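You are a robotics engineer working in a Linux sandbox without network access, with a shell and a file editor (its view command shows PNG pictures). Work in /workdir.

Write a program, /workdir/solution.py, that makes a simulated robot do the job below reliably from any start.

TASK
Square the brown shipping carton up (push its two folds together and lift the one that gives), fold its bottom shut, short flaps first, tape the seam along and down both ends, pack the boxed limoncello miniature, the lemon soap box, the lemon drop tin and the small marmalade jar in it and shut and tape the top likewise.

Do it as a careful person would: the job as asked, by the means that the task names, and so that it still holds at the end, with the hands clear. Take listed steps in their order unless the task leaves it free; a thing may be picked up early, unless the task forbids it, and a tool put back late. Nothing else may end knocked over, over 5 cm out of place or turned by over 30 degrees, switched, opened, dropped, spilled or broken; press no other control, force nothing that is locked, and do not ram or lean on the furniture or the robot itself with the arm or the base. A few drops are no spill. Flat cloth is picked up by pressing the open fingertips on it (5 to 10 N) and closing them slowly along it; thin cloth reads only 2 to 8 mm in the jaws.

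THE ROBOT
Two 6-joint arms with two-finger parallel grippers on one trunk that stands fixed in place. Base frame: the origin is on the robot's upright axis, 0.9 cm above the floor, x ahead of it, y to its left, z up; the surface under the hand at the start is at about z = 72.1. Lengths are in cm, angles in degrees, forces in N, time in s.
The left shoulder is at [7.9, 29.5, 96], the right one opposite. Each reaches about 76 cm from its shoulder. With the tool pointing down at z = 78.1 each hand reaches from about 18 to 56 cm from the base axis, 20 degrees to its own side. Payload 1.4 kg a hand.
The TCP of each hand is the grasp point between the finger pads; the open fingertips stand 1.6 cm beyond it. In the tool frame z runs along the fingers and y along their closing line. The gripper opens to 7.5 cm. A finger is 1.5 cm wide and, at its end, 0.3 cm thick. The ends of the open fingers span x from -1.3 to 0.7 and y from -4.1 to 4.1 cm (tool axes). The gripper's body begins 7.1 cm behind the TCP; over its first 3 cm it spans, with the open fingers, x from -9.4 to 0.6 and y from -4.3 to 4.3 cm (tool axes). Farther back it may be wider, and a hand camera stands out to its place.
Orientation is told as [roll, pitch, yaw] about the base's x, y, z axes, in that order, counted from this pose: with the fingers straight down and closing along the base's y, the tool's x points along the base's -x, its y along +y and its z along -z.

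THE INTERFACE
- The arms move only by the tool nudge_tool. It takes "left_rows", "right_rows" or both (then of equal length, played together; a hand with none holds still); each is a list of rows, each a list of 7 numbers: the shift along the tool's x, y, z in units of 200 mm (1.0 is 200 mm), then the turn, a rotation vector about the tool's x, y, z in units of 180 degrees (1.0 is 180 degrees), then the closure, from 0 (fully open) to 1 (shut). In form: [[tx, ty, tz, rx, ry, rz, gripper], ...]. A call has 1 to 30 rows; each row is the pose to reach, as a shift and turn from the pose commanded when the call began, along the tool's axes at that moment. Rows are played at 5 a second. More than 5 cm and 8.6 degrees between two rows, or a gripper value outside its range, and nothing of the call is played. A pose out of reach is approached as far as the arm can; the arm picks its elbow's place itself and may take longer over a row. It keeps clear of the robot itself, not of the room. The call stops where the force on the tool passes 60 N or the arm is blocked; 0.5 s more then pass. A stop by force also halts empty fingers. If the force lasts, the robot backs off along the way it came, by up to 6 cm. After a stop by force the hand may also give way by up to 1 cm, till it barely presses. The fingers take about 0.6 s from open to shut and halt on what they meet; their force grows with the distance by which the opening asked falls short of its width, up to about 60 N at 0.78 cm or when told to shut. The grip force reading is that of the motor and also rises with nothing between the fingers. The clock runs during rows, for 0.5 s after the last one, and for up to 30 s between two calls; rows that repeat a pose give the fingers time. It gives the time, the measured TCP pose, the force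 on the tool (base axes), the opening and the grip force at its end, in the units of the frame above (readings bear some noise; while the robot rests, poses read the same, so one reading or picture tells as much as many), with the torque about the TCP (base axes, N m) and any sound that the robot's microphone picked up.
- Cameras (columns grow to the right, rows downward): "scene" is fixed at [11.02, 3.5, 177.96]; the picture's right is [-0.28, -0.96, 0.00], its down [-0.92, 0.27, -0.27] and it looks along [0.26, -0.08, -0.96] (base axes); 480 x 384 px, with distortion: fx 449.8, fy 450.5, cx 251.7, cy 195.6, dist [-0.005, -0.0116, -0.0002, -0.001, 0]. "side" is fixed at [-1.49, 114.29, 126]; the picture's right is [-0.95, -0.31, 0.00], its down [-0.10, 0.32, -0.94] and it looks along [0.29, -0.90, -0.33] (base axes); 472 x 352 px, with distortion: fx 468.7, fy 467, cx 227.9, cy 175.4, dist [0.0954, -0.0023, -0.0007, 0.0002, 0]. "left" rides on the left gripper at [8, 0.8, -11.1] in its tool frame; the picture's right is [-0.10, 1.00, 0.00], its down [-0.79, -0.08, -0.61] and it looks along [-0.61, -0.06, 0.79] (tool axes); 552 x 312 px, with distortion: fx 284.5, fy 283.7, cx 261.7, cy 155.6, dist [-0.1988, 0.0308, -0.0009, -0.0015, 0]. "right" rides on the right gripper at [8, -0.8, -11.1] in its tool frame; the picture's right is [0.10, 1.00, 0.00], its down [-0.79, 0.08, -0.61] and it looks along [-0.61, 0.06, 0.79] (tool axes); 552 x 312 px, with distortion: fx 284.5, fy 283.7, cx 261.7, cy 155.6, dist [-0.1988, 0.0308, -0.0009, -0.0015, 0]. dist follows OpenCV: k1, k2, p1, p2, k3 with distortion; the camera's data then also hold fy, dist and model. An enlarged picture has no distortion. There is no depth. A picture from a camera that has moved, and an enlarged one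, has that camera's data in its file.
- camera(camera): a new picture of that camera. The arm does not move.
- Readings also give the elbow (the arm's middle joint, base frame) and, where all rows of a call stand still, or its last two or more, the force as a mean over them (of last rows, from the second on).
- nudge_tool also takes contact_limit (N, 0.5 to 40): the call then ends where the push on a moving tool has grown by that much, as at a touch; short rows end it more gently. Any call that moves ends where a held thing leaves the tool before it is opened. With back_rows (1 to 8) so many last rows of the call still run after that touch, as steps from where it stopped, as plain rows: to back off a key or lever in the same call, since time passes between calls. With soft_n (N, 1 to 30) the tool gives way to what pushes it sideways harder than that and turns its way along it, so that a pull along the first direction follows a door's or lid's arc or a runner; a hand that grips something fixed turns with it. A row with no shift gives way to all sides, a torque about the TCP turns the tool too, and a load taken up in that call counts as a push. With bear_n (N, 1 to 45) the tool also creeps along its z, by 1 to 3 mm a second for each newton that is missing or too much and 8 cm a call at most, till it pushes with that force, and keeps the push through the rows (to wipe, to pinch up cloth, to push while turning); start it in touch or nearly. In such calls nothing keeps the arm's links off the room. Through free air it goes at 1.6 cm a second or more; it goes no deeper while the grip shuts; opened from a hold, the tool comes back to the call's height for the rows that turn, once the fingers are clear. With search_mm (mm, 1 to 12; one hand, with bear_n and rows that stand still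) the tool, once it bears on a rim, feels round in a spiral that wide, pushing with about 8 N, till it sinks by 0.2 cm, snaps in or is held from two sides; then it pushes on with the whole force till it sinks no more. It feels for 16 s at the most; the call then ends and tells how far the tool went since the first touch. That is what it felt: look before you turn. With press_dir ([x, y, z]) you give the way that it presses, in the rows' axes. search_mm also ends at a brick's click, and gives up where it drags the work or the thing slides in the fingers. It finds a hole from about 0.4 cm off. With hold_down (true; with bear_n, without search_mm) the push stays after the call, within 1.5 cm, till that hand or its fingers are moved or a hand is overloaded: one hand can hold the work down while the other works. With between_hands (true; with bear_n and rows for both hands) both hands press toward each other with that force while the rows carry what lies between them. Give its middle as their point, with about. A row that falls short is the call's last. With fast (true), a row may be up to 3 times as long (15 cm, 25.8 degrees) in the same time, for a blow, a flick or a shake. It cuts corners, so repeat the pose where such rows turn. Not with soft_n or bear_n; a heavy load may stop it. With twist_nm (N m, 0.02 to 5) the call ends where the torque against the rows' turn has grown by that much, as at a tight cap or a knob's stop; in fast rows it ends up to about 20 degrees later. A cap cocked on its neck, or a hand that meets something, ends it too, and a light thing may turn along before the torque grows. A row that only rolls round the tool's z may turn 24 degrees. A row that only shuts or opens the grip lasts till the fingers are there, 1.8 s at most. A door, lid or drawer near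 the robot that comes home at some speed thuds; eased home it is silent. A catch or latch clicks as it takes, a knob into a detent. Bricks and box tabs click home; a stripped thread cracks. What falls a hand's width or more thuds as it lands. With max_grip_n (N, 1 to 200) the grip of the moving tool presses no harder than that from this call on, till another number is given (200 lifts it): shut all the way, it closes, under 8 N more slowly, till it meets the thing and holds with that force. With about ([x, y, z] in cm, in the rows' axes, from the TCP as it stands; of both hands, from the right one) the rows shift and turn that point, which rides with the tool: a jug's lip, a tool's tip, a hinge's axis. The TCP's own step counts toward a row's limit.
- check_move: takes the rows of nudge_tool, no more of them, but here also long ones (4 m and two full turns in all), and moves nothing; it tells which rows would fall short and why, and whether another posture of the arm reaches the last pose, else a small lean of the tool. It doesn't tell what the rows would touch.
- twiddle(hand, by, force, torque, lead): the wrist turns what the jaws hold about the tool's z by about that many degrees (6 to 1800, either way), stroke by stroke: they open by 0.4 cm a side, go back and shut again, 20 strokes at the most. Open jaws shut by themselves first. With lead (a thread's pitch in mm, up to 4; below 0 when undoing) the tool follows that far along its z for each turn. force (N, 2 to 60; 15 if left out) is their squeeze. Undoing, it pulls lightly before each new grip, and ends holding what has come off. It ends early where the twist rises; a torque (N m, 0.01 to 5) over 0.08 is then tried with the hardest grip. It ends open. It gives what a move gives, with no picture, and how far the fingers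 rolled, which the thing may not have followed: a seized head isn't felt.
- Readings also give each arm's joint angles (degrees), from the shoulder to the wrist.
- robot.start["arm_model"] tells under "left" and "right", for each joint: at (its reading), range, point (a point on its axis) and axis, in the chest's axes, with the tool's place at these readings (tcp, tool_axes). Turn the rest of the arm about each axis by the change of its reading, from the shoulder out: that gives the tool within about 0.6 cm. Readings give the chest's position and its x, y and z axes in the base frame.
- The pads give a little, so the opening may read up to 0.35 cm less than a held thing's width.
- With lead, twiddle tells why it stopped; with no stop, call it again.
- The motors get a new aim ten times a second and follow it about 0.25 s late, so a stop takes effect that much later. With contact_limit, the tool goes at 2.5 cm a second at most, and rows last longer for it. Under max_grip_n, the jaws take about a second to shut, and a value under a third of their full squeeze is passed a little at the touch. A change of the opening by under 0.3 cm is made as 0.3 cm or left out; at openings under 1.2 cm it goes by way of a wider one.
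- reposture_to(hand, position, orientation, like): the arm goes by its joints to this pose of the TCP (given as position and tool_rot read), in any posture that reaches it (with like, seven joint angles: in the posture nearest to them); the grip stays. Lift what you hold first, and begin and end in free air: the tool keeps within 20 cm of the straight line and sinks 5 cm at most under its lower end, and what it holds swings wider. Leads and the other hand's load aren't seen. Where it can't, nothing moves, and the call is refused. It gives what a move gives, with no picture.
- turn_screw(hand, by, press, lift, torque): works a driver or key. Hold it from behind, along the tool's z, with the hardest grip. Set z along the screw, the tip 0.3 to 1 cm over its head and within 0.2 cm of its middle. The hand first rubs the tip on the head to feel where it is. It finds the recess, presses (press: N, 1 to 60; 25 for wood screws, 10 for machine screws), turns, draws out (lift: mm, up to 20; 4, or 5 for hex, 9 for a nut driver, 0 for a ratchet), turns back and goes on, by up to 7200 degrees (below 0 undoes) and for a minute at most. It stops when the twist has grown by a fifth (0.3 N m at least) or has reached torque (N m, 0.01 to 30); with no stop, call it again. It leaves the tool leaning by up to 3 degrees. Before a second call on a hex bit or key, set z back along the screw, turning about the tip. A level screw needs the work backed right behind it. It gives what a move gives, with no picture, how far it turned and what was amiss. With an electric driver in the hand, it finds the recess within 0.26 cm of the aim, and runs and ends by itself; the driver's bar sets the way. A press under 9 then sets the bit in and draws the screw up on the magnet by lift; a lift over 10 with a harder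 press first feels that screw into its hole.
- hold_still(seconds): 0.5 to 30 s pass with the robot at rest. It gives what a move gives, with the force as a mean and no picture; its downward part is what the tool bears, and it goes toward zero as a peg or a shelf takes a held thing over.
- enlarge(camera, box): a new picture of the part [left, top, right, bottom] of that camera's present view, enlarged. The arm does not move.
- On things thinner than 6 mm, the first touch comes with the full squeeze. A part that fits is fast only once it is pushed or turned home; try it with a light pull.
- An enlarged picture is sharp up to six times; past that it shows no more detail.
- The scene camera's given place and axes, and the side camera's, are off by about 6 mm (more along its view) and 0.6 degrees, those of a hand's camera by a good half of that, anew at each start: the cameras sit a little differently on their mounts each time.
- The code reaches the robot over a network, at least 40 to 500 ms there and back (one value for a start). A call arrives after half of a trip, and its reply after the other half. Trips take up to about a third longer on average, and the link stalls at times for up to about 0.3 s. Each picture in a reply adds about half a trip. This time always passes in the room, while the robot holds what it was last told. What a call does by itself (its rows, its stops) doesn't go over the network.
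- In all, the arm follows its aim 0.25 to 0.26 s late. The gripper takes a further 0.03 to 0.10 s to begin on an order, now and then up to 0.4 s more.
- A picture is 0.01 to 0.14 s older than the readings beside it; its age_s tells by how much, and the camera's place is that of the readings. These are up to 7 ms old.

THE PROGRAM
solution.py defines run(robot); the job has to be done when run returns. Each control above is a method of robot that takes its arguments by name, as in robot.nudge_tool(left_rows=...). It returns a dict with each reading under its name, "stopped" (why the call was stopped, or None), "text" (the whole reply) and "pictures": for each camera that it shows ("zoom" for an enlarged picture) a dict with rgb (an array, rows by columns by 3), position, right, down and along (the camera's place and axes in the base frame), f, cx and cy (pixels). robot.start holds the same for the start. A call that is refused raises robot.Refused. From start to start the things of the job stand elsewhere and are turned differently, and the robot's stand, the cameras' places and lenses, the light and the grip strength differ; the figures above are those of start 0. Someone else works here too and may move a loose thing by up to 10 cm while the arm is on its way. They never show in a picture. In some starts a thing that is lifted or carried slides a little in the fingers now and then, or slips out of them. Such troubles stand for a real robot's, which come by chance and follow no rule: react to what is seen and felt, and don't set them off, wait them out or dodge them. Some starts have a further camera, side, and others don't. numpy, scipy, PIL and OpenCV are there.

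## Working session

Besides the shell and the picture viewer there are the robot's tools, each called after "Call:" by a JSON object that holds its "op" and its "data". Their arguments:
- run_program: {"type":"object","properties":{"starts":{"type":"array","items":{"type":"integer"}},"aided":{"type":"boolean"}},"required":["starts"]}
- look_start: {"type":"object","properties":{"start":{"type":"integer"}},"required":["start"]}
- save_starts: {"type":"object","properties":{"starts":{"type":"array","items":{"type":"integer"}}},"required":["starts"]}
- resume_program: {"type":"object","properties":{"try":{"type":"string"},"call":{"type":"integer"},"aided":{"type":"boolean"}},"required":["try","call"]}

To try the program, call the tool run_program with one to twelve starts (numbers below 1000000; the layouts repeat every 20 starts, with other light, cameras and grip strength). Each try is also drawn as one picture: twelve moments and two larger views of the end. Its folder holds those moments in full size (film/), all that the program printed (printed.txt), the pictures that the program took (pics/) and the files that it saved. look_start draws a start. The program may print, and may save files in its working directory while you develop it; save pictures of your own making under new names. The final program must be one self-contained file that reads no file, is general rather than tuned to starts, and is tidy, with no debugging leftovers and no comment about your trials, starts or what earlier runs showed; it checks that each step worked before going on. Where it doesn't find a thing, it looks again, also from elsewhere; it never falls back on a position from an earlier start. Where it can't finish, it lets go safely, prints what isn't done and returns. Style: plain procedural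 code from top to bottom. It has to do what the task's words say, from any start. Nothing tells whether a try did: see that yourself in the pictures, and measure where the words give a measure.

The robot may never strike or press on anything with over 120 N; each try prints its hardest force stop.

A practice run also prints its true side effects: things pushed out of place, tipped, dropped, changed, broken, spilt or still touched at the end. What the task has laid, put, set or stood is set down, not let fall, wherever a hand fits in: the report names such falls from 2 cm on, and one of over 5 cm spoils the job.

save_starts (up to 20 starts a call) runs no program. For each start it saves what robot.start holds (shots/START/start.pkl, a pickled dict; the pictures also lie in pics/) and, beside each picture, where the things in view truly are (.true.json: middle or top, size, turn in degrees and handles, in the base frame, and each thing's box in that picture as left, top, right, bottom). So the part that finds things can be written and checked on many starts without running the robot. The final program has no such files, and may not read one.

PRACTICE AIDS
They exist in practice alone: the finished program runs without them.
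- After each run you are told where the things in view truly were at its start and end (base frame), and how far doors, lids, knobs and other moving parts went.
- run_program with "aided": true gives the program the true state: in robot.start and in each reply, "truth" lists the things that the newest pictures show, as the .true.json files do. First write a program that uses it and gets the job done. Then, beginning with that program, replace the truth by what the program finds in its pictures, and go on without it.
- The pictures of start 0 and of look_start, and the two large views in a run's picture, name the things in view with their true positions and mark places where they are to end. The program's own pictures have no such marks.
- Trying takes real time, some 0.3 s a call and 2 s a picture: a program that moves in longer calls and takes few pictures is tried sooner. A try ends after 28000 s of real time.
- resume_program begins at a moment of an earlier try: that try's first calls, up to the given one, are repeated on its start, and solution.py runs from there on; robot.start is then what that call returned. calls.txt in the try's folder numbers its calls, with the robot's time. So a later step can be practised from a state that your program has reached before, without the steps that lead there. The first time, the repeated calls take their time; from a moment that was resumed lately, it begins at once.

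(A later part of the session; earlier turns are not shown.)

```bash
cd /workdir && cat src/survey.py src/square.py
```

```text
# ---------------------------------------------------------------- what is where

BULK = {'gun': [((0, 0, 2.9), (5, 5, 2.9)), ((8, -4.5, 2.9), (3.8, 2.8, 2.9)), ((-12.3, -2.75, 2.9), (6.5, 1.4, 1.8))],
        'board': [((0, 0, 0), (9.5, 14, 0.85))], 'leaflet': [((0, 10, 3), (21, 10, 3)), ((0, 12, 10), (21, 8, 4)), ((0, 13, 20), (21, 5, 7))]}
ALIKE = {'flat carton': 0.45, 'gun': 0.55, **dict.fromkeys(GOODS, 0.58)}


def note_carton(K, angle, folds=None):
    S['carton'], S['angle'] = K, angle
    S['folds'] = S['folds'] if folds is None else folds
    S['things']['carton'] = list(panels(K, angle, S['folds']).values())


def note_thing(name, G):
    """G is the thing's pose on what it lies on."""
    S['poses'][name], bulk = G, BULK.get(name) or [(S['sizes'][name] * UP / 2, S['sizes'][name] / 2)]
    S['things'][name] = [(G @ pose(middle), vec(*half)) for middle, half in bulk]


def boxes_but(*names):
    return [box for name, thing in S['things'].items() if name not in names for box in thing]


def on_bench(p):
    return vec(*p[:2], S['table'])


def underlay(p):
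    """The point of the board or else of the bench that lies under a point."""
    p = on_bench(p)
    return p + sum(box[1] * UP for box in S['things'].get('board', ()) if box_distance(p, box) < 0)


def views_on(middle, radius):
    """Views of a place, one after the other: the scene camera's, then those of the hands from several sides."""
    park(*HANDS)
    yield look('scene', middle, radius)
    for hand in sorted(HANDS, key=lambda h: -SIDE[h] * middle[1]):
        for T in viewpoints(hand, middle, 3):
            yield look_from(hand, T)
        park(hand)


def apart_from(view, name):
    """The view, with the other known things that might be mistaken for this one hidden."""
    hidden = view['hidden'].copy()
    for T, half in boxes_but(name, 'board', 'leaflet', 'carton' if name == 'flat carton' else None):
        paint(hidden, view, at(T, CUBE * half))
    return {**view, 'hidden': hidden}


def seek(name, middle, reach, views=()):
    """The pose of a thing that is within reach of a point; where these views don't show enough of it, new ones are taken."""
    middle = np.array(middle)
    for view in itertools.chain(views, views_on(middle, reach + 8)):
        score, G, parts = spot(apart_from(view, name), name, [middle], reach)
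        hidden = sample(view['hidden'], project(view, at(G, [points.mean(0) for _, points in parts]))[0], 1)
        if S.get('verbose', 0) > (score > ALIKE[name] and parts is LOOKS[name][1] and view['owner'] == 'scene'): print('   seek', name, view['owner'], '%.2f' % score, fm(G[:3, 3]), '%.0f' % heading(G[:3, 0]), hidden.sum(), len(parts))  #dev
        if score > ALIKE[name]:
            S['sizes'][name] = np.ptp(parts[0][1], axis=0).round(2)
            if not (hidden[0] and hidden[-1]):
                park(*HANDS)
                return G
            middle[:] = G[:3, 3]
    raise Failed('the %s is not to be seen' % name)


def see_thing(name, reach=15):
    """Finds a thing again, on the board or on the bench."""
    G = seek(name, underlay(S['poses'][name][:3, 3]), reach)
    under = underlay(G[:3, 3])
    note_thing(name, G if abs(G[2, 3] - under[2]) < 0.3 else seek(name, under, 3))


def see_close(hand, name):
    """The hand's camera looks at the thing that it is about to take; tells whether this lies about where it was."""
    before, view = S['poses'][name], look(hand)
    score, G, _ = spot(apart_from(view, name), name, [before[:3, 3]], 11)
    keep_close(view, name, before, score, G)  #dev
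    there = score > ALIKE[name] - 0.1 and apart(G, before)[0] < 1.8 and (name in GOODS or apart(G, before)[1] < 25)
    if there and name in GOODS:
        note_thing(name, pose(G[:3, 3], before[:3, :3]))
    return there


def see_flat_carton(middle, reach, height_spread=0.01):
    """Finds the flat carton; its size in the picture tells the bench's height."""
    G = seek('flat carton', middle, reach)
    view = look('scene', G[:3, 3])
    found = fit_edges(lambda v: (list(panels(lying(*v[:3], FLAT_ANGLE, v[3]), FLAT_ANGLE).values()), [view['pose']]),
                      (*G[:2, 3], heading(G[:3, 0]), S['table']), (1, 1, 3, height_spread), [view], (20, 8, 3, 2))[0]
    S['table'] = found[3]
    note_carton(lying(*found[:3], FLAT_ANGLE, found[3]), FLAT_ANGLE)
    return view


def see_bench_edge(view):
    """The line that best parts the grey bench top from what is in front of it: its normal and distance."""
    seen = from_above(view, view['hidden'], S['table'], 1) == 0
    tint = from_above(view, tints(view['rgb']), S['table'])
    tint -= np.median(tint[seen & (np.abs(MAP[..., :2] - (52, -30)) < (18, 35)).all(-1)], 0)
    grey = (np.abs(tint[..., 1:].sum(-1)) < 0.15) & (np.abs(tint[..., 1]) < 0.08) & (tint[..., 0] > -0.25)
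    near = (np.abs(MAP[..., :2] - (25, -22)) < (25, 42)).all(-1)
    votes, lines = np.where(seen, 2.0 * grey - 1, -0.02)[near], []
    for yaw in range(-40, 41):
        counts, steps = np.histogram(MAP[near] @ -toward(yaw), 160, (-80, 0), weights=votes)
        lines.append((counts.cumsum().max(), yaw, -steps[1 + counts.cumsum().argmax()]))
    return toward(max(lines)[1]), max(lines)[2]


def survey():
    """Finds all that lies round the flat carton."""
    park(*HANDS)
    view, middle = look(), on_bench(S['carton'][:3, 3])
    for box in S['things']['carton']:
        paint(view['hidden'], view, at(box[0], CUBE * box[1]))
    score, G, _ = spot(view, 'leaflet', [on_bench((x, y)) for x in (58, 74, 90) for y in range(-52, 30, 16)], 12, range(-140, -39, 8))
    if S.get('verbose', 0) > (score > 0.35): print('   leaflet %.2f' % score, fm(G[:3, 3]), '%.0f' % heading(G[:3, 0]))  #dev
    if score > 0.3:
        note_thing('leaflet', G)
    note_thing('gun', seek('gun', middle - (0, 35, 0), 42, [view]))
    beside = seek('soap box', middle + (0, 35, 0.85), 38, [view])[:3, 3]
    views = [look('scene', beside, 30)]
    for name in GOODS:
        note_thing(name, seek(name, beside, 27, views))
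        paint(view['hidden'], view, at(S['poses'][name], 1.2 * LOOKS[name][1][0][1]))
    note_thing('board', spot(view, 'board', [on_bench(np.mean([S['poses'][name][:3, 3] for name in GOODS], 0))], 9)[1])
    paint(view['hidden'], view, at(S['poses']['board'], LOOKS['board'][1][0][1]))
    S['edge'] = see_bench_edge(view)


def outline(low, high, z=0.5):
    """Points along the sides of a rectangle."""
    return np.array([(x, y, z) for i, x in enumerate(np.linspace(low[0], high[0], 11)) for k, y in enumerate(np.linspace(low[1], high[1], 9))
                     if i in (0, 10) or k in (0, 8)])


def room_for(places, points, overhang, *ignored):
    """How far these points of a thing keep from the other things, and from hanging so far over the bench's edge, at each place."""
    points = places[..., None, :3, 3] + points @ np.swapaxes(places[..., :3, :3], -1, -2)
    free = points @ S['edge'][0] - S['edge'][1] + overhang
    for box in boxes_but(*ignored) + [PLATE]:
        free = np.minimum(free, box_distance(points, box))
    return free.min(-1)


def grid_of(*values):
    return np.stack(np.meshgrid(*values, indexing='ij'), -1).reshape(-1, len(values)).astype(float)


def bench_pose(place):
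    """The pose for a place (x, y, yaw) on the bench, or a stack of them."""
    place = np.asarray(place, float)
    R = Rotation.from_euler('z', place[..., 2:].reshape(-1, 1), degrees=True).as_matrix().reshape(place.shape + (3,))
    return pose(place * (1, 1, 0) + S['table'] * UP, R)
# ---------------------------------------------------------------- squaring the carton

FLAT_OUTLINE = outline((-LENGTH / 2, -HEIGHT / 2 - FLAP), (LENGTH / 2 + WIDTH, HEIGHT / 2 + FLAP))
PIN = vec(1, -10.8, 0.3)


def bench_frame():
    """The pose, on the bench, of the middle of the wall that the carton lies on."""
    C = S['carton'] @ pose((-WIDTH / 2 * math.cos(math.radians(S['angle'])), 0, 0))
    return pose(on_bench(C[:3, 3]), C[:3, :3])


def opened(C, angle):
    return C @ pose(fold_place(angle, WIDTH / 2) - (LENGTH / 2, 0, -BOARD)), angle, {}


def fold_place(angle, reach=WIDTH):
    """A point of the wall that rises as the carton opens."""
    return vec(LENGTH / 2 + reach * math.cos(math.radians(angle)), 0, reach * math.sin(math.radians(angle)))


def pushers(lean):
    """Hand rotations in which the flank of the closed fingers faces a fold, with their tips leaning so far along x."""
    return np.array([rot((1, 0, 0), spin) @ rot((0, -1, 0), lean) @ down(yaw) for spin in range(-30, 51, 5) for yaw in (90, -90)])


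def rocked(T, C, degrees):
    return turned(T, at(T, TIP), C[:3, 1], degrees)


def pinning():
    """Tool poses, as seen from the carton, that pin its lower flap."""
    return placed([PIN], slanted(range(0, 91, 10), (35, 45, 55), range(-105, 106, 15)))


def squaring_hands(C):
    """How well the hands can square the carton here, and their rotations: to stop the left fold, push the right one, pin a flap."""
    jobs = (('left', placed([(-11, -1, 0), (-13.2, -1, 0)], pushers(15)), (24, 0, -7), ()),
            ('right', placed([(25, -1, 0.5), (27.8, -1, 0), fold_place(45), fold_place(90)], pushers(-4)), (-24, 0, 0), ()),
            ('left', pinning(), (0, 0, 0), (28, 135)))
    merit, turns = [], []
    for hand, paths, push, angles in jobs:
        bonus = 8 * (utmost(hand, C @ paths[:, 0], (C[:3, :3] @ push, TIP))[1] - 1) if any(push) else 0
        boxes = boxes_but('carton') + [box for angle in angles for box in panels(*opened(C, angle)).values()]
        k, best = choose(hand, C @ paths, bonus - np.abs(paths[:, 0, 2, 0] + 0.3), 1.5, opening=0.1, boxes=boxes, touching=True, partner=False)
        merit.append(best)
        turns.append(paths[k, 0, :3, :3])
    return merit, turns


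def squaring_place(now):
    """The best place to square the carton at, and how much better it is than the present one."""
    places = np.vstack([now, grid_of(np.arange(38, 56, 2), np.arange(-34, 1, 2), np.arange(-134, -79, 6))])
    needed = np.vstack([FLAT_OUTLINE, (-13, -1, 0.5), (29, -2, 0.5), *[(-16, y, 5) for y in range(-12, 13, 4)]])
    room = room_for(bench_pose(places), needed, 5 + 0.9 * np.maximum(needed[:, 0] - LENGTH / 2, 0), 'carton')
    merit = np.minimum(room, 2.5) + 2 * np.minimum(room - 1, 0) - np.linalg.norm((places - (46, -15, -118)) / (4, 12, 12), axis=1)
    merit[0] -= 9 * (abs(now[2] + 107) > 32)
    tried = [(merit[k] + np.minimum(squaring_hands(bench_pose(places[k]))[0], 2).sum(), k) for k in [0, *np.argsort(-merit)[:60]]]
    if S.get('verbose'): print('   squaring place', fm(places[max(tried)[1]], 0), '%.1f room %.1f; now' % (max(tried)[0], room[max(tried)[1]]), fm(now, 0), '%.1f' % tried[0][0])  #dev
    return places[max(tried)[1]], max(tried)[0] - tried[0][0]


def slide_carton(now, goal):
    """A fingertip of each hand presses on the flat carton, and they slide it to the goal, or to a station on a clear way there."""
    detours = np.random.default_rng(0).normal(size=(600, 3)) * np.linspace(0, 1, 600)[:, None]
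    stations = (now + goal) / 2 + detours * (6, 6, 12)
    ways = np.concatenate([np.linspace(now, stations, 8)[1:], np.linspace(stations, goal, 8)[1:-1]])
    room = room_for(bench_pose(ways), FLAT_OUTLINE, 14, 'carton')
    k = np.argmax(np.minimum(room, 1).sum(0) - 2 * np.linalg.norm(detours, axis=1) ** 0.5)
    way = bench_pose(np.linspace(now, goal if k == 0 and abs(goal[2] - now[2]) < 60 else stations[k], 7))
    spots, turns, paths, bonus = grid_of((-8, -2, 4, 10, 15), (-9, -3, 3, 9), 0.8), gripping(slanted(range(0, 360, 20), (10, 20, 30, 40, 50), range(0, 360, 20)), -UP), {}, {}
    for hand in HANDS:
        aside = SIDE[hand] * (spots - (3, 0, 0)) @ way[3, 1, :3]
        paths[hand] = np.concatenate([placed([at(C, p) for C in way], turns) for p in spots[aside > 3]])
        bonus[hand] = np.repeat(aside[aside > 3] / 8, len(turns)) - paths[hand][:, 0, 2, 2]
    paths = choose_pair(paths, bonus, 3, opening=0.1, touching=True, boxes=boxes_but('carton'))
    paths = {hand: path for hand, path in paths.items() if merits(hand, path[None], opening=0.1, touching=True, boxes=boxes_but('carton')) > 1}
    for hand in paths:
        travel(hand, eased(hand, shifted(paths[hand][0], 4 * UP)), 0.1)
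    move(speed=4, wait=2, **{hand: [path[0], pressing(hand, path[0], (-8 * UP, TIP))] for hand, path in paths.items()})
    pulls = {hand: 3 * unit(path[1, :3, 3] - path[0, :3, 3]) for hand, path in paths.items()}
    for k in (1, 2, 3, 4, 5, 6, 6, 6):
        move(speed=5, **{hand: pressing(hand, path[k], (pulls[hand] - 7 * UP, TIP)) for hand, path in paths.items()})
        pulls = {hand: np.clip(pulls[hand] + (path[k] - measured(hand))[:3, 3] * (1.2, 1.2, 0), -9, 9) for hand, path in paths.items()}
    move(speed=8, **{hand: [measured(hand), eased(hand, shifted(measured(hand), 5 * UP))] for hand in paths})
    note_carton(*opened(way[-1], FLAT_ANGLE))
    see_flat_carton(on_bench(S['carton'][:3, 3]), 22)


def place_flat_carton(tolerance):
    """Slides the flat carton till it lies about as well for squaring as it can."""
    for _ in range(6):
        C = bench_frame()
        now = vec(*C[:2, 3], wrap(heading(C[:3, 0]) + 110) - 110)
        goal, gain = squaring_place(now)
        if gain < tolerance:
            break
        slide_carton(now, goal)


def tip_distance():
    return np.linalg.norm(at(measured('left'), TIP) - at(measured('right'), TIP))


def push_folds(newtons):
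    """The hands push the two folds together, rocking till they bear evenly on them, and the right one lifts its fold as it gives."""
    C = bench_frame()
    (stop, push, _), along = squaring_hands(C)[1], C[:3, 0]
    stop, start = C @ placed((-11.7, -1, 0), stop), C @ placed((27.8, -1, 0), push)
    travel('left', eased('left', shifted(stop, 4 * UP - 1.5 * along)), 0.1)
    move(speed=5, left=[shifted(stop, UP - 1.5 * along), shifted(stop, -1.5 * along), pressing('left', stop, (-3 * UP, TIP))])
    travel('right', eased('right', shifted(start, 4 * UP)), 0.1)
    move(speed=3, right=[start, shifted(start, -4 * along)])

    def squeeze(angle, strength=12, left=0, right=0):
        T = C @ placed(fold_place(angle) - (1.2, 1, 0.5), push)
        thrust = unit(at(stop, TIP) - at(T, TIP)) * strength
        move(speed=4, turn_speed=10, wait=2, left=pressing('left', rocked(stop, C, left), (-thrust * (1, 1, 0) - 7 * UP, TIP)),
             right=pressing('right', rocked(T, C, right), (thrust, TIP)))
        if S.get('verbose', 0) > 1: print('%d,%d,%d %.0f/%.0f d%.1f:%.1f' % (angle, left, right, -force('left') @ along, force('right') @ along, tip_distance(), true_carton()[1]), end=' | ')  #dev
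        return tip_distance()

    flat = squeeze(FLAT_ANGLE)
    for left, right in ((0, 0), (-6, 0), (6, 0), (-6, -3), (6, -3), (-6, 3), (6, 3), (0, 0)):
        squeeze(7, newtons, left, right)
    squeeze(20, 15)
    gave = squeeze(38) < flat - 1
    for angle in (54, 68, 82) if gave else (20, FLAT_ANGLE):
        squeeze(angle, 10)
    shot()  #dev
    move(speed=6, right=list(C @ placed([fold_place(65, 15), fold_place(40, 16), fold_place(20, 17.5)], push)) if gave else start,
         left=pressing('left', stop, (-3 * UP, TIP)))
    move(speed=8, left=[stop, eased('left', shifted(stop, 6 * UP - 2 * along))], right=eased('right', shifted(S['aim']['right'], 3 * UP)))
    note_carton(*opened(C, 30 if gave else FLAT_ANGLE))
    see_carton(spread=2.5, angle_spread=15)


def overbend():
    """With the lower flap pinned, pushes the walls so far past square that they spring back to square."""
    C, now = bench_frame(), S['angle']
    angles = np.r_[np.linspace(now - 12, 136, 9), 120, 100, 82]
    states = [opened(C, a) for a in np.maximum(angles, now)]
    points = [fold_place(a) - fold_place(max(a, 90), 2.2) + fold_place(0, 0) for a in angles]
    pushes = placed(points, gripping(slanted(range(90, 271, 15), (10, 20, 30, 40), range(0, 360, 15)), vec(-1, 0, 0)))
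    pair = choose_pair({'left': C @ pinning().repeat(len(angles), 1), 'right': C @ pushes}, {'left': 0, 'right': -pushes[:, 0, 0, 2]},
                       opening=0.1, touching=True, **surroundings(states, ['right', 'back']))
    pin, way = pair['left'][0], pair['right']
    thrusts = [C[:3, :3] @ rot((0, -1, 0), a) @ UP * np.clip(a - rest, 0, 54) / 6 for a, rest in zip(angles, np.repeat((now, 85), (9, 3)))]
    travel('left', pin @ pose((0, 0, -5)), 0.1)
    move(speed=4, left=[shifted(pin, 1.2 * UP), pin, pressing('left', pin, (-17 * UP, TIP))])
    travel('right', shifted(way[0], 2 * C[:3, 0]), 0.1)
    for part, wait in ((slice(9), 6), (slice(9, None), 0)):
        move(speed=7, wait=wait, right=[pressing('right', T, (thrust, TIP)) for T, thrust in zip(way[part], thrusts[part])],
             left=[pressing('left', pin, (-thrust * (1, 1, 0) - 17 * UP, TIP)) for thrust in thrusts[part]])
        if wait and S.get('verbose', 0) > 1: shot(); dbg('', 'right', TIP, C, ' '); true_carton('pushed')  #dev
    move(speed=6, left=[pin, pin @ pose((0, 0, -5))], right=shifted(way[-1], 4 * C[:3, 0] + 3 * UP))
    note_carton(*opened(C, 88))
    see_carton(spread=2, angle_spread=12)


def square_up():
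    for attempt in range(8):
        if S['angle'] < 10:
            place_flat_carton(1 + attempt)
        if S['angle'] < 22:
            push_folds(22 + attempt)
        elif S['angle'] < 86.5:
            overbend()
        else:
            return
    raise Failed('the carton does not stay square')
```

```bash
cd /workdir && cat src/handle.py
```

```text
# ---------------------------------------------------------------- turning the carton and folding its flaps

SHORT, LONG = ('left', 'right'), ('front', 'back')
MOST_PUSH, FLAP_GAP = 16, 3.5
STANDING_OUTLINE = outline((-LENGTH / 2, -WIDTH / 2), (LENGTH / 2, WIDTH / 2))


def resting(K, angle=90.0, folds=None):
    """The pose, raised or lowered till the carton stands on the bench."""
    lowest = min(at(T, CUBE * half)[:, 2].min() for T, half in panels(K, angle, S['folds'] if folds is None else folds).values())
    return shifted(K, (S['table'] - lowest) * UP)


def standing(end, place):
    """The carton's pose with this end up at a place on the bench, or a stack of them."""
    return bench_pose(place) @ shifted(resting(pose(R=rot((1, 0, 0), 90 * ENDS[end]))), -S['table'] * UP)


def carton_place():
    return vec(*S['carton'][:2, 3], wrap(heading(S['carton'][:3, 0]) + 90) - 90)


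def roominess(places, points=STANDING_OUTLINE, overhang=0):
    """A merit for how free the carton would stand at each of these places."""
    room = room_for(bench_pose(places), points, overhang, 'carton')
    return np.minimum(room, 3) + 3 * np.minimum(room - 1.2, 0)


def fit_carton(K, views, spread, angle_spread, flaps, flap_spread):
    """How well the carton fits the views when it stands near this pose, and its state (pose, angle, folds) then."""
    def state(v):
        folds = {**S['folds'], **dict(zip(flaps, v[4:]))}
        return resting(shifted(turned(K, K[:3, 3], UP, v[2]), (*v[:2], 0)), v[3], folds), v[3], folds

    found, share, _ = fit_edges(lambda v: (list(panels(*state(v)).values()), [view['pose'] for view in views]),
                                [0, 0, 0, S['angle']] + [S['folds'].get(flap, 0) for flap in flaps],
                                [spread, spread, 4 * spread, angle_spread] + [flap_spread] * len(flaps), views, (45, 20, 8, 3, 2))
    return share, state(found)


def see_carton(spread=1.5, angle_spread=2.0, flaps=(), flap_spread=15.0):
    """Finds the carton again, first where it should be and then farther off, with its squareness and these flaps' angles."""
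    park(*HANDS)
    poses, dice, best = S.pop('tipping', [S['carton']]), np.random.default_rng(0), (0, None)
    views = [look('scene', poses[0][:3, 3], 26)]
    keep_sight(views, poses, spread, angle_spread, flaps)  #dev
    for wide in np.linspace(0, 1, 40) ** 0.5:
        for K in poses:
            K = shifted(turned(K, K[:3, 3], UP, 35 * wide * dice.normal()), 7 * wide * dice.normal(size=3))
            best = max(best, fit_carton(K, views, spread + 2 * wide, angle_spread + 8 * wide, flaps, flap_spread), key=lambda fit: fit[0])
        if best[0] > max(0.42, 0.7 - 0.8 * wide):
            break
    if best[0] < 0.32:
        raise Failed('the carton is not to be seen')
    note_carton(*best[1])
    dbg_sight(flaps, best[0], wide)  #dev


def surroundings(states, handled=()):
    """Settings for the clearance of a path along which the carton goes through these states (pose, angle, folds)."""
    shapes = [panels(*state) for state in states]
    moving = {name: (np.array([shape[name][0] for shape in shapes]), half) for name, (_, half) in shapes[0].items()}
    still = [box for name, thing in S['things'].items() if name != 'carton' for box in thing]
    return {'boxes': still + [box for name, box in moving.items() if name not in handled], 'handled': [moving[name] for name in handled]}


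def flap_grips(flap):
    """Tool poses, in the carton's frame, that take a flap by its faces, and the way out from it."""
    F, half = panels(np.eye(4), S['angle'], S['folds'])[flap]
    out = vec(0, ENDS[flap[1]], 0)
    return [(F @ placed(out * (FLAP / 2 - 2.8) + (along * (half[0] - 2.5), 0, 0), rot(UP, slant) @ axes(-out, (side, 0, 0))), F[:3, :3] @ out,
             -abs(along) - abs(slant) / 60) for along in np.linspace(-1, 1, 7) for slant in range(-80, 81, 10) for side in (1, -1)]


def plan_carry(K, goal, grips, opening):
    """The best way to take the carton from one pose to another: merit, hand, its path, and the first and last step with shut jaws."""
    tipping = K[2, :3] @ goal[2, :3] < 0.9
    way = [shifted(resting(between(K, goal, k / 9), S['angle']), (3 * tipping < k < 9) * (1.6 - 0.8 * tipping) * UP) for k in range(10)]
    scene = surroundings([(T, S['angle'], S['folds']) for T in [K] + way + [goal]])
    way, (G, out, liking) = np.array(way), (np.array(part) for part in zip(*grips))
    loose = [(a, b) for a in range(4 if abs(K[2, 1]) < 0.5 else 1) for b in (8, 9)] if tipping else [(0, 9)]
    paths = []
    for first, last in loose:
        exact = way @ G[:, None]
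        R = exact[:, np.clip(np.arange(10), first, last), :3, :3]
        held = pose(exact[..., :3, 3] - exact[..., :3, 2] + R[..., 2], R)[:, [0, *range(10), 9]]
        held[:, 0, :3, 3] += 5 * out @ K[:3, :3].T
        held[:, -1, :3, 3] += 4.5 * out @ goal[:3, :3].T
        paths.append(held)
    paths, bonus = np.concatenate(paths), np.concatenate([liking - 0.2 * first - 0.4 * (9 - last) for first, last in loose])
    picks = {hand: choose(hand, paths, bonus, 2, opening=opening, partner=False, **scene) for hand in HANDS}
    hand = max(HANDS, key=lambda h: picks[h][1])
    k, merit = picks[hand]
    return merit, hand, list(paths[k]), *loose[k // len(G)]


def carry_carton(goals, flaps):
    """A hand takes the carton by one of these flaps and sets it down in one of these poses."""
    K, opening = S['carton'], 6.5
    grips = [g for flap in flaps for g in flap_grips(flap)]
    plans = [(*plan_carry(K, resting(goal, S['angle']), grips, opening), resting(goal, S['angle'])) for goal in goals]
    merit, hand, path, first, last, goal = max(plans, key=lambda plan: plan[0])
    S['did'] = 'carry %s %.1f %d-%d to %s' % (hand[0], merit, first, last, fm([*goal[:2, 3], heading(goal[:3, 0])], 0))  #dev
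    park(other(hand))
    travel(hand, path[0], opening)
    if K[2, :3] @ goal[2, :3] < 0.9:
        S['tipping'] = [goal, K]
    move(speed=6, **{hand: path[1:first + 2]})
    grip(wait=5, **{hand: 0})
    follow(8, **{hand: path[first + 2:10] + path[9:last + 2]})
    release(hand, opening, path[-2:])
    note_carton(goal, S['angle'])
    see_carton(angle_spread=4)


def shift_carton(end, place):
    """Drags the standing carton to a place by one of its upright flaps."""
    for attempt in range(1, 4):
        if np.linalg.norm((carton_place() - place) / (2, 2, 5)) > attempt:
            carry_carton([standing(end, place)], [(wall, end) for wall in WALLS if S['folds'].get((wall, end), 0) < 38])


def gripping(turns, push):
    """Those of the hand rotations in which the pads, and not the smooth edge of the fingers, meet what is pushed this way."""
    return turns[np.abs(turns[:, :, 0] @ push + 0.17) < 0.25]


def lay_carton():
    """Fingertips clasp the end walls off their middle and lift; the carton swings with the left hand and is lowered on to its side."""
    K = S['carton']
    goal = resting(K @ pose(R=rot((1, 0, 0), -90)) @ pose((0, -2, 0)))
    upper, axis = np.sign(goal[2, 2]), K[:3, 0]
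    edge, grasp = vec(0, HEIGHT / 2 + FLAP, -upper * WIDTH / 2), vec(0, -1, upper * 4.8)
    stages = np.array([(0, 0, 0, 3), (0, 0, 0, 0), (0.2, 0.2, 0.8, 0), (0.5, 0.8, 1.5, 0), (0.7, 1, 2, 0), (0.85, 1, 1, 0), (1, 1, -0.3, 0), (1, 1, 0, 3)])
    way = [placed((1 - slide) * at(K, edge) + slide * at(goal, edge) + rise * UP, between(K, goal, turn)[:3, :3], edge) for turn, slide, rise, _ in stages]
    turns = slanted(range(0, 360, 10), range(20, 90, 7), range(0, 360, 12))
    rolls = np.array([rot(UP, np.sign(rotvec(goal[:3, :3] @ K[:3, :3].T) @ axis) * 110 * turn) for turn in stages[:, 0]])
    turns = {'left': turns[turns[:, :, 2] @ axis > 0.91][:, None] @ rolls, 'right': gripping(turns, -axis)[:, None]}
    points = {hand: np.array([at(T, grasp - (SIDE[hand] * (LENGTH / 2 + off), 0, 0)) for T, off in zip(way, stages[:, 3])]) for hand in HANDS}
    paths = choose_pair({hand: pose(points[hand] - turns[hand] @ TIP, turns[hand]) for hand in HANDS},
                        {hand: 4 * SIDE[hand] * turns[hand][:, 0, :, 2] @ axis for hand in HANDS},
                        opening=0.1, touching=True, **surroundings([(T, S['angle'], S['folds']) for T in way]))
    for hand in HANDS:
        travel(hand, paths[hand][0], 0.1)
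    S['tipping'] = [goal, K]
    clasp = {hand: [pressing(hand, T, (7 * SIDE[hand] * axis, TIP)) for T in paths[hand]] for hand in HANDS}
    move(speed=4, wait=2, **{hand: [paths[hand][1], clasp[hand][1]] for hand in HANDS})
    for k in range(2, 7):
        move(speed=5, turn_speed=20, **{hand: clasp[hand][k] for hand in HANDS})
    move(speed=5, **{hand: list(paths[hand][-2:]) for hand in HANDS})
    note_carton(goal, S['angle'])
    see_carton()


def stand_carton(end):
    """Turns the carton till it stands with this end up."""
    for _ in range(6):
        K = S['carton']
        if ENDS[end] * K[2, 1] > 0.9:
            return
        if ENDS[end] * K[2, 1] < -0.9:
            lay_carton()
            continue
        goals = []
        for turn in (-15, 0, 15):
            shifts = grid_of(range(-8, 9, 2), range(-8, 9, 2), turn)
            merit = roominess(carton_place() + shifts) - np.linalg.norm(shifts[:, :2], axis=1) / 4
            goals.append(standing(end, carton_place() + shifts[merit.argmax()]))
        carry_carton(goals, [('back' if K[2, 2] > 0 else 'front', end)])
    raise Failed('the carton does not stand with its %s up' % end)


def flap_point(flap, angle, along, radius, side=1.0):
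    """A point just off the outer face (with side -1, the inner one) of a flap that stands at this angle."""
    return at(panels(S['carton'], S['angle'], {flap: angle})[flap][0], (along, ENDS[flap[1]] * (radius - FLAP / 2), -0.48 * side))


def best_hand(paths, bonus=0.0, enough=2.0, hands=HANDS, **settings):
    """The hand that can best follow one of these paths, and that path's number; the other hand is parked."""
    picks = {hand: choose(hand, np.array(paths), bonus, enough, partner=False, **settings) for hand in hands}
    hand = max(hands, key=lambda h: picks[h][1])
    park(other(hand))
    return hand, picks[hand][0]


def with_flap(flap, angle):
    return S['carton'], S['angle'], {**S['folds'], flap: angle}


def bend_paths(flap, angle):
    """The ways for a hand to take a flap and bend it, how they are liked, and the carton's states along them."""
    now, rest = S['folds'].get(flap, 0.0), resting_angle(angle)
    states = [with_flap(flap, a) for a in (now, *np.linspace(now, angle, 5), rest, rest)]
    turns = [panels(*state)[flap][0] @ inv(panels(*states[0])[flap][0]) @ S['carton'] for state in states]
    grips = flap_grips(flap)
    paths = [[T @ shifted(G, 4.5 * out * (k in (0, 7))) for k, T in enumerate(turns)] for G, out, _ in grips]
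    return np.array(paths), np.array([liking / 3 for _, _, liking in grips]), states


def bend_along(hand, path):
    travel(hand, path[0], FLAP_GAP)
    move(speed=6, **{hand: path[1]})
    grip(wait=5, **{hand: 0})
    move(speed=6, turn_speed=25, wait=2, **{hand: list(path[2:6])})
    shot(None, 16); S['did'] = 'bend'  #dev
    move(speed=6, turn_speed=25, **{hand: path[6]})
    grip(**{hand: FLAP_GAP})
    move(speed=8, **{hand: path[7]})


def bend(flap, angle):
    """A hand takes a flap by its faces and turns it about its crease."""
    paths, bonus, states = bend_paths(flap, angle)
    hand, k = best_hand(paths, bonus, opening=FLAP_GAP, **surroundings(states))
    bend_along(hand, paths[k])
    note_carton(*states[-1])
    park(hand)


def bend_over(flap, angle, short):
    """The left hand pushes a short flap level and holds it there, while the right hand bends a long flap over it."""
    now, places = S['folds'][short], (-2, 0, 2)
    note_carton(*with_flap(short, 95))
    paths, bonus, states = bend_paths(flap, angle)
    turns = slanted(range(0, 360, 15), (16, 24, 32, 40, 48), range(0, 360, 20))
    pins = np.concatenate([placed([flap_point(short, 95, along, 4.8)] * len(states), turns) for along in places])
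    pair = choose_pair({'left': pins, 'right': paths}, {'left': -2 * pins[:, 0, 2, 2], 'right': bonus}, opening=FLAP_GAP, touching=True,
                       **surroundings(states, [short]))
    along = at(inv(panels(S['carton'], S['angle'])[short][0]) @ pair['left'][0], TIP)[0]
    way = placed([flap_point(short, a, along, 4.8) for a in np.linspace(now - 20, 100, 8)], pair['left'][0, :3, :3])
    note_carton(*with_flap(short, now))
    travel('left', way[0], 0.1)
    follow(left=way[1:])
    note_carton(*states[0])
    bend_along('right', pair['right'])
    note_carton(*states[-1])
    park('right')
    move(speed=5, left=[way[-3], way[-3] @ pose((0, 0, -8))])
    note_carton(*with_flap(short, 84))
    park('left')


def resting_angle(angle):
    """How far a flap stays bent after it has been bent so far."""
    return 0.6 * angle - 5 * np.sign(angle)


def push_flaps(walls, end, angle, propped=None):
    """The closed fingers of both hands push two opposite flaps in or out, or one of them while the other's wall is propped."""
    walls, sense = dict(zip(HANDS, sorted(walls, key=lambda wall: -panels(S['carton'])[wall][0][1, 3]))), np.sign(angle)
    now = {hand: S['folds'].get((wall, end), 0.0) for hand, wall in walls.items()}
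    flaps = {hand: (wall, end) for hand, wall in walls.items() if wall != propped}

    def points(hand, first, last, count, side=sense):
        if hand not in flaps:
            return [flap_point((propped, end), 0, 0, -2, side * (1 if count > 1 else 5))] * count
        return [flap_point(flaps[hand], a, 0, np.interp(a, (-10, 10, 60, 95), (4.8, 5.8, 5.8, 4.8)), side) for a in np.linspace(first, last, count)]

    states = [(S['carton'], S['angle'], {**S['folds'], **{flap: now[hand] + t * (angle - now[hand]) for hand, flap in flaps.items()}})
              for t in (0, *np.linspace(0, 1, 6))]
    turns = slanted(range(0, 360, 15), (8, 16, 24, 32, 40, 48, 56, 64), range(0, 360, 20))
    paths = {hand: placed(points(hand, now[hand] - 22 * sense, 0, 1) + points(hand, now[hand], angle, 6), turns) for hand in HANDS}
    paths = choose_pair(paths, dict.fromkeys(HANDS, -2 * turns[:, 2, 2]), opening=0.1, touching=True, **surroundings(states, flaps.values()))
    for hand in HANDS:
        travel(hand, paths[hand][0], 0.1)
    count, push, k = 5 + int(max(abs(angle - now[hand]) for hand in flaps) / 9), dict.fromkeys(flaps, 0.0), 0
    ways, behind = ({hand: points(hand, now[hand] - 10 * sense, angle, count, side) for hand in HANDS} for side in (sense, 0))
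    while k < count + 2:
        i = min(k, count - 1)
        ahead = {hand: unit(behind[hand][i] - ways[hand][i]) for hand in flaps}
        forces = {hand: push[hand] * ahead[hand] if hand in flaps else push[other(hand)] * ahead[other(hand)] * (-1, -1, 0) for hand in HANDS}
        move(speed=6, **{hand: pressing(hand, placed(ways[hand][i], paths[hand][0, :3, :3]), (forces[hand], TIP)) for hand in HANDS})
        short = {hand: (ways[hand][i] - at(measured(hand), TIP)) @ ahead[hand] for hand in flaps}
        k += all(short[hand] < 0.7 or push[hand] == MOST_PUSH for hand in flaps)
        push = {hand: np.clip(push[hand] + 2.5 * short[hand], 0, MOST_PUSH) for hand in flaps}
    shot(seam_point(end, 0, 3), 16); S['did'] = 'pair %s' % fm(list(push.values()), 0)  #dev
    move(speed=8, **{hand: list(placed(points(hand, angle, resting_angle(angle) - 20 * sense, 8), paths[hand][0, :3, :3]))
                     if hand in flaps else paths[hand][0] for hand in HANDS})
    note_carton(S['carton'], S['angle'], {**S['folds'], **dict.fromkeys(flaps.values(), resting_angle(angle))})
    park(*HANDS)


def crease(flap, angle):
    """The open jaws go down over a bent flap and its wall and press the two together."""
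    now, radius = S['folds'][flap], 4.6
    angles = [now - 25, now, 100, 125]
    inward = panels(S['carton'], S['angle'])[flap[0]][0][:3, 2]
    paths, spots, bonus = [], [], []
    for side in (1, -1):
        for along in (-4.5, -3, -1.5, 0, 1.5, 3, 4.5):
            for tilt in range(-30, 31, 5):
                for lean in (-8, 0, 8):
                    R = axes(-UP, np.cross(UP, side * inward)) @ rot((1, 0, 0), lean) @ rot((0, 1, 0), tilt)
                    spots.append((side, along))
                    paths.append(placed([flap_point(flap, a, along, radius) for a in angles], R, TIP + (0, side * 3.9, 0)))
                    bonus.append(-abs(tilt) / 30 - abs(lean) / 10)
    hand, k = best_hand(paths, np.array(bonus), opening=FULL_GAP, touching=True, **surroundings([with_flap(flap, max(a, now)) for a in angles], [flap]))
    path, (side, along) = list(paths[k]), spots[k]
    travel(hand, path[0], FULL_GAP)
    move(speed=4, **{hand: [pressing(hand, T, (-5 * (a > now) * UP, TIP)) for T, a in zip(path[1:], angles[1:])]})
    opening = radius * math.sin(math.radians(angle)) + BOARD
    T = placed(flap_point(flap, angle, along, radius, 0.4), path[0][:3, :3], TIP + (0, side * opening / 2, 0))
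    move(speed=3, gaps={hand: opening}, wait=4, **{hand: pressing(hand, T, (-4 * UP, TIP))})
    shot(None, 16); S['did'] = 'crease %s %.1f/%.1f' % (hand[0], gap(hand), opening)  #dev
    move(speed=3, gaps={hand: FULL_GAP}, **{hand: path[-1]})
    move(speed=8, **{hand: shifted(path[-1], 10 * UP)})
    note_carton(*with_flap(flap, resting_angle(angle)))


def seam_point(end, along, rise=0.0):
    return at(S['carton'], (along, ENDS[end] * (HEIGHT / 2 + BOARD / 2 + rise), 0))
```

```bash
cd /workdir && cat src/tape.py src/close.py src/main.py
```

```text
# ---------------------------------------------------------------- the tape gun

ROLLER, ROLLER_RADIUS, GUN_WEIGHT, GUN_MIDDLE = vec(10.6, -6.15, 2.9), 1.2, 4.7, vec(-1, -0.5, 2.5)
GUN_BALLS = np.array([(*(2.8 * toward(a))[:2], 2.9, 3.1) for a in range(0, 360, 45)] + [(x, -2.75, 2.9, 1.8) for x in (-11, -14, -17.3)]
                     + [(6.5, -3.5, 2.9, 2.2)])
GUN_HANDLE, HOLD, END_WALL, LEG = 2.2, 28, (LENGTH + BOARD) / 2 + ROLLER_RADIUS, 5.8
GUN_GRIP = placed((-7.2, -2.75, 0.9), rot((0, 1, 0), -20) @ down(180))


def gun_at(point, way, pitch):
    """The gun's pose with its roller at a point, heading this way, its handle tilted forward from upright."""
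    R = axes(np.cross(UP, way), -UP * math.cos(math.radians(pitch)) - way * math.sin(math.radians(pitch)))
    return placed(point, R, ROLLER)


def swing_gun(goal, wary):
    """Takes the gun by its handle from behind and slides it over the bench."""
    G = S['poses']['gun']
    grips = [placed((x, -2.75, 1.2 + abs(tilt) / 30), rot((0, 1, 0), -lean) @ rot((1, 0, 0), tilt) @ down()) for x in (-9, -12) for lean in range(0, 51, 10)
             for tilt in range(-28, 29, 7)]
    way = [shifted(G, 7 * UP)] + [between(G, goal, t) for t in np.linspace(0, 1, 5)] + [shifted(goal, 7 * UP)]
    paths = np.array(way) @ np.array(grips)[:, None]
    paths[:, (0, -1)] = eased('right', paths[:, (0, -1)])
    path = list(paths[choose('right', paths, -4 * np.abs(paths[:, 1, 2, 1]), 2, opening=6, boxes=boxes_but('gun'), touching=True)[0]])
    travel('right', path[0], 6)
    if wary and not see_close('right', 'gun'):
        return
    move(right=path[1], speed=6, wait=1)
    grip(right=0, wait=7, options={'max_grip_n': 14})
    rise = (measured('right')[2, 3] - path[1][2, 3]) * UP
    if abs(gap('right') - GUN_HANDLE) < 0.6 and rise[2] < 2:
        follow(right=[shifted(T, rise + UP) for T in path[1:-1] + path[-2:-1]] + [shifted(path[-2], rise)])
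        note_thing('gun', goal)
    release('right', 6, [eased('right', shifted(measured('right'), 6 * UP))])


def bearing(G, push=(0, 0, 0)):
    """The right hand's aim that holds the gun in this pose and pushes so with its roller."""
    return pressing('right', G @ GUN_GRIP, (GUN_WEIGHT * UP, at(inv(GUN_GRIP), GUN_MIDDLE)), (push, at(inv(GUN_GRIP), ROLLER)))


def gun_move():
    """The least shift and turn of the gun after which the right hand can take its handle with the camera to the front."""
    G = S['poses']['gun']
    moves = grid_of(range(-24, 5, 2), range(-12, 13, 2), range(-70, 81, 10))
    places = bench_pose((*G[:2, 3], heading(G[:3, 0])) + moves)
    room = room_for(places, GUN_BALLS[:, :3], 1 - np.minimum(GUN_BALLS[:, 0], 0), 'gun')
    bonus = np.minimum(room - 5, 0) - np.linalg.norm(moves * (1, 1, 0.08), axis=1) / 20 - 0.4 * moves.any(1)
    paths = np.stack([places @ pose(rise * UP) @ GUN_GRIP for rise in (0, 8)], 1)
    k = choose('right', paths, bonus, 2.2, opening=7, boxes=boxes_but('gun'), touching=True, partner=False)[0]
    if S.get('verbose') and moves[k].any(): print('   gun move', moves[k], 'room %.1f' % room[k])  #dev
    return moves[k].any(), places[k]


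def take_gun():
    for attempt in range(6):
        see_thing('gun')
        needed, G = gun_move()
        if needed:
            swing_gun(G, attempt < 2)
            continue
        travel('right', shifted(G, 7 * UP) @ GUN_GRIP, 7)
        if attempt > 2 or see_close('right', 'gun'):
            move(right=G @ GUN_GRIP, speed=6, wait=2)
            grip(right=0, wait=5)
            print('   gun grip', gap('right'))  #dev
            if abs(gap('right') - GUN_HANDLE) < 0.6:
                del S['things']['gun']
                S['held']['right'] = np.column_stack([at(inv(GUN_GRIP), GUN_BALLS[:, :3]), GUN_BALLS[:, 3]])
                return move(right=[bearing(shifted(G, z * UP)) for z in (1, 7)], speed=8, wait=2)
            release('right', 7, [shifted(G, 7 * UP) @ GUN_GRIP])
    raise Failed('the tape gun cannot be taken')


def put_gun_back():
    for attempt in range(4):
        see_thing('gun')
        distance, angle = apart(S['poses']['gun'], S['gun home'])
        if distance < 2.5 and angle < 15:
            return
        swing_gun(S['gun home'], attempt < 1)
    raise Failed('the tape gun is not back in its place')


def lay_gun():
    """Lays the gun back where it was taken."""
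    G = S['poses']['gun']
    travel('right', bearing(shifted(G, 7 * UP)))
    move(right=[bearing(shifted(G, 0.5 * UP)), G @ GUN_GRIP], speed=3, wait=2)
    release('right', 7, [shifted(G, 7 * UP) @ GUN_GRIP])
    note_thing('gun', G)


def gun_over(end, ahead, rise):
    """The gun's pose with its roller so far along the seam from the middle, and so far above it."""
    return gun_at(seam_point(end, -ahead, rise), -S['carton'][:3, 0], np.interp(ahead, (-12, -7, 10.5, 12), (13, 18, 44, 54)))


def roller_now():
    return at(measured('right') @ inv(GUN_GRIP), ROLLER)


def roll(end, first, last, normal):
    """Presses the roller on a face of the carton and rolls it to a place or over the face's edge; tells whether the tape ran."""
    S['heard'], miss, depths = '', np.zeros(3), []
    for place in np.linspace(first, last, 2 + int(math.dist(first, last) / 1.4)):
        G, near_edge = gun_over(end, *place), place[0] == -END_WALL and place[1] > -1.5
        move(right=bearing(shifted(G, miss), -(5 if near_edge else 8) * normal), speed=4, wait=1)
        short = at(G, ROLLER) - roller_now()
        depths.append(short @ normal)
        miss = np.clip(miss + 0.6 * (short - normal * depths[-1]), -2.5, 2.5)
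        if near_edge and depths[-1] > np.median(depths) + 0.6:
            break
    S['rips'] = S.get('rips', []) + [S['heard'].count('rip')]  #dev
    return 'rip' in S['heard'] and 'snap' not in S['heard']


def best_hold(end, holds, bonus, stations, opening):
    """Of these poses, the one in which the left hand presses best while the gun passes these stations."""
    mates = np.array([gun_over(end, *station) @ GUN_GRIP for station in stations])
    shut = (S['carton'], S['angle'], {**S['folds'], **{(wall, end): 90 for wall in WALLS}})
    merit = merits('left', holds[:, None].repeat(len(mates), 1), bonus, opening=opening, touching=True, partner=mates, **surroundings([shut]))
    best = np.argsort(-merit)[:400]
    aims, share = utmost('left', holds[best], (-HOLD * UP, TIP))
    k = np.argmax(merit[best] + 3 * share + np.minimum(arms_apart(aims[:, None], mates).min(1) - 7, 0))
    if S.get('verbose'): print('   hold %.1f share %.2f aim %.1f real %.1f' % (merit[best[k]] - bonus[best[k]], share[k], arms_apart(aims[k], mates).min(), 3 + clearance('left', holds[[best[k]] * len(mates)], opening, [], partner=mates)[1].min()), fm(solve_arm('left', holds[best[k]])[0], 0))  #dev
    return holds[best[k]], shut


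def hold_shut(end):
    """The open fingers of the left hand, one on either side of the seam, press both long flaps down."""
    K = S['carton']
    turns = np.array([rot(UP, spin) @ rot(K[:3, 2], lean) @ axes(-UP, side * K[:3, 0]) for side in (1, -1) for lean in range(-50, 51, 5)
                      for spin in (0, -12, 12)])
    holds = placed([seam_point(end, along, 0.2) for along in (-3, -4.5)], turns).reshape(-1, 4, 4)
    bonus = -2 * holds[:, 2, 2] - np.abs(holds[:, :3, 1] @ K[:3, 0]) + np.tile((0.3, 0), len(turns))
    T, shut = best_hold(end, holds, bonus, [(-END_WALL, 1.2), (-7, 1.2)], FULL_GAP)
    travel('left', eased('left', shifted(T, 9 * UP)), FULL_GAP)
    move(speed=4, left=eased('left', shifted(T, 4 * UP)))
    for push in (7, 14, 21, HOLD):
        height = np.clip(at(measured('left'), TIP)[2] - at(T, TIP)[2] - 2, 0, 2)
        move(speed=5, wait=1, left=pressing('left', shifted(T, height * UP), (-push * UP, TIP)))
    note_carton(*shut)
    return T


def hold_aside(end):
    """The closed fingers of the left hand press the carton down beside the way of the gun."""
    spots = [seam_point(end, along) + 6 * np.cross(UP, S['carton'][:3, 0]) for along in (-5, -2, 1, 4)]
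    holds = placed(spots, slanted(range(-170, -49, 8), range(20, 69, 8), range(0, 360, 15))).reshape(-1, 4, 4)
    T = best_hold(end, holds, -2 * holds[:, 2, 2], ((-7, 1.2), (-3, 1.2), (2, 1.2), (7, 1.2), (12, 1.2), (12.5, -5)), 0.1)[0]
    travel('left', eased('left', shifted(T, 3 * UP)), 0.1)
    move(left=[T] + [pressing('left', T, (-push * UP, TIP)) for push in (8, HOLD)], speed=5, wait=2)
    return T


def cutting(end, tilt):
    """The gun's pose at the end of its run, tilted on to its blade."""
    G = gun_over(end, END_WALL, -LEG)
    return turned(G, at(G, ROLLER), np.cross(UP, S['carton'][:3, 0]), tilt)


def tape_seam(end):
    """Runs the gun up one end wall, along the seam and down the other wall, and cuts the tape; tells whether all of it took."""
    hold, way, top = hold_shut(end), -S['carton'][:3, 0], ROLLER_RADIUS
    travel('right', bearing(gun_over(end, -END_WALL - 3, -4)))
    move(right=bearing(gun_over(end, -END_WALL, -LEG)), speed=4)
    ran = roll(end, (-END_WALL, -LEG), (-END_WALL, top), -way)
    ran &= roll(end, (np.clip((roller_now() - S['carton'][:3, 3]) @ way + 0.6, -10.2, -8), top), (-7, top), UP)
    move(left=[hold, shifted(hold, 4 * way + 6 * UP)], speed=8)
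    hold = hold_aside(end)
    ran &= roll(end, (-6, top), (10.4, top), UP)
    move(right=[bearing(gun_over(end, *place)) for place in ((10.6, top), (END_WALL, top), (END_WALL + 0.7, 0), (END_WALL + 0.4, -1.2))], speed=4)
    ran &= 'snap' not in S['heard']
    roll(end, (END_WALL, -1.2), (END_WALL, -LEG), way)
    ran &= S['heard'].split('snap')[0].count('rip') >= 2
    for tilt in (26, 32, 38):
        move(right=[bearing(cutting(end, a), -4 * way) for a in (0, tilt)], speed=4, turn_speed=15, wait=2)
        if 'snap' in S['heard']:
            break
    move(right=[bearing(shifted(cutting(end, tilt), back * way)) for back in (0, 4)], speed=4)
    move(left=[hold, eased('left', shifted(hold, 5 * UP))], speed=8)
    print('   tape', S.pop('rips'), ran, 'snap' in S['heard'], tilt)  #dev
    return ran and 'snap' in S['heard']
# ---------------------------------------------------------------- shutting an end

def taping_place(end):
    """A place for the carton where the gun has a clear run over it, passing just in front of the left arm that holds it."""
    places = grid_of(range(32, 56), range(-36, -3), (-3, 1))
    away = places[:, :2] - FEET['left'][:2]
    places[:, 2] += np.degrees(np.arctan2(away[:, 1], away[:, 0]))
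    merit = roominess(places, np.vstack([STANDING_OUTLINE, (25, 0, 17)]), [0] * len(STANDING_OUTLINE) + [30])
    merit -= np.maximum(np.linalg.norm(away, axis=1) - 60, 0) / 3 + np.linalg.norm((places - (45, -15, -55)) / (12, 12, 20), axis=1)
    stations = [gun_over(end, *place) for place in ((-3 - END_WALL, -4), (-END_WALL, 1), (END_WALL, 1), (END_WALL, -LEG))] + [cutting(end, 26)]
    paths = standing(end, places)[:, None] @ inv(S['carton']) @ stations @ GUN_GRIP
    return places[choose('right', paths, merit, 4, opening=GUN_HANDLE, boxes=boxes_but('carton', 'gun'), partner=False)[0]]


def free_place(liked, leeway):
    """The place for the carton that is nearest to the liked one and leaves it room."""
    places = liked + grid_of(range(-12, 13), range(-20, 21), range(-12, 13, 4))
    return places[np.argmax(roominess(places) - np.linalg.norm((places - liked) / leeway, axis=1))]


def least_fold(flaps):
    return min(S['folds'].get(flap, 0) for flap in flaps)


def fold_short_flaps(end, angle):
    """Bends the two flaps a little, each by itself, and then pushes both in so far."""
    flaps = [(wall, end) for wall in SHORT]
    for _ in range(5):
        if least_fold(flaps) > resting_angle(angle) - 13:
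            return
        upright = [flap for flap in flaps if least_fold([flap]) < 13]
        for flap in upright:
            bend(flap, 60)
        if not upright:
            push_flaps(SHORT, end, angle)
        see_carton(flaps=flaps)
    raise Failed('the short %s flaps do not stay folded' % end)


def fold_long_flaps(end):
    for _ in range(6):
        wall, propped = sorted(LONG, key=lambda w: least_fold([(w, end)]))
        if least_fold([(wall, end)]) > 38:
            return
        push_flaps(LONG, end, 88, propped)
        see_carton(flaps=[(wall, end), (propped, end)])
    raise Failed('the long %s flaps do not stay folded' % end)


def shut_bottom():
    stand_carton('bottom')
    if least_fold([(wall, 'bottom') for wall in LONG]) < 13:
        shift_carton('bottom', taping_place('bottom'))
        fold_short_flaps('bottom', 118)
        for wall in SHORT:
            crease((wall, 'bottom'), 158)
            see_carton()
    fold_long_flaps('bottom')


def shut_top():
    """The goods leave room to crease only one short flap; the other is held down while the first long flap goes over it."""
    for _ in range(3):
        if least_fold([('front', 'top')]) < 13:
            shift_carton('top', free_place(vec(42, -18, -83), (4, 6, 8)))
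            fold_short_flaps('top', 108)
            crease(('right', 'top'), 158)
            see_carton()
            bend_over(('front', 'top'), 52, ('left', 'top'))
            see_carton(flaps=[('front', 'top')])
    if least_fold([('back', 'top')]) < 13:
        shift_carton('top', taping_place('top'))
    fold_long_flaps('top')


def tape_end(end):
    flaps = [(wall, end) for wall in LONG]
    for _ in range(3):
        take_gun()
        heard = tape_seam(end)
        park('left')
        lay_gun()
        see_carton(flaps=flaps)
        if heard and least_fold(flaps) > 70:
            note_carton(S['carton'], S['angle'], {**S['folds'], **{(wall, end): 90 for wall in WALLS}})
            return
    raise Failed('the tape does not hold the %s shut' % end)
# ---------------------------------------------------------------- the job

def get_ready():
    """Finds all things, and calibrates arms and cameras on the flat carton."""
    see_flat_carton(on_bench((40, -20)), 40, 1)
    survey()
    place_flat_carton(4)
    calibrate()
    survey()
    S['gun home'] = S['poses']['gun']


def let_go():
    """Lays back what the hands hold and takes them clear of everything."""
    for hand in HANDS:
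        T = measured(hand)
        if S['held'][hand] is None and clearance(hand, T)[1] < 4:
            release(hand, gap(hand) + 2, [eased(hand, shifted(T, 3 * UP) @ pose((0, 0, -4)))])
    park(*(hand for hand in HANDS if S['held'][hand] is None))
    try:
        if S['held']['right'] is not None and 'gun' not in S['things']:
            lay_gun()
        elif any(load is not None for load in S['held'].values()):
            set_down(*S['taken'])
    except Slipped:
        S['held'] = dict.fromkeys(HANDS)
    park(*HANDS)


def take_stock():
    """Sees how the carton stands after a step was broken off."""
    K = S['carton']
    flaps = [(wall, end) for wall in WALLS for end in ENDS if ENDS[end] * K[2, 1] > 0.9 and S['folds'].get((wall, end), 0) < 75]
    see_carton(spread=2.5, angle_spread=3 if S['folds'] else 30, flaps=flaps, flap_spread=25)


STEPS = (('find the things', get_ready), ('square the carton', square_up), ('fold the bottom shut', shut_bottom),
         ('tape the bottom', tape_end, 'bottom'), ('pack the goods', pack_goods), ('fold the top shut', shut_top),
         ('tape the top', tape_end, 'top'), ('put the tape gun back', put_gun_back))


def managed(step, *details):
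    """Does a step and tells whether it worked."""
    try:
        step(*details)
    except (Failed, S['robot'].Refused) as trouble:
        print('Trouble:', trouble)
        print(whence(trouble)); look()  #dev
        return False
    return True


def run(robot):
    begin(robot)
    dev_begin(robot, STATE)  #dev
    for k, (_, *step) in enumerate(STEPS):
        if k < S.get('step', 0): continue  #dev
        for _ in range(3):
            if managed(*step):
                break
            if (managed(let_go) or managed(let_go)) and k > 0:
                managed(take_stock)
        else:
            print('Not done:', ', '.join(name for name, *_ in STEPS[k:]))
            return
        S['step'] = k + 1; checkpoint(str(k + 1))  #dev
    managed(let_go)
    print('The carton is packed, and taped at both ends.')
```

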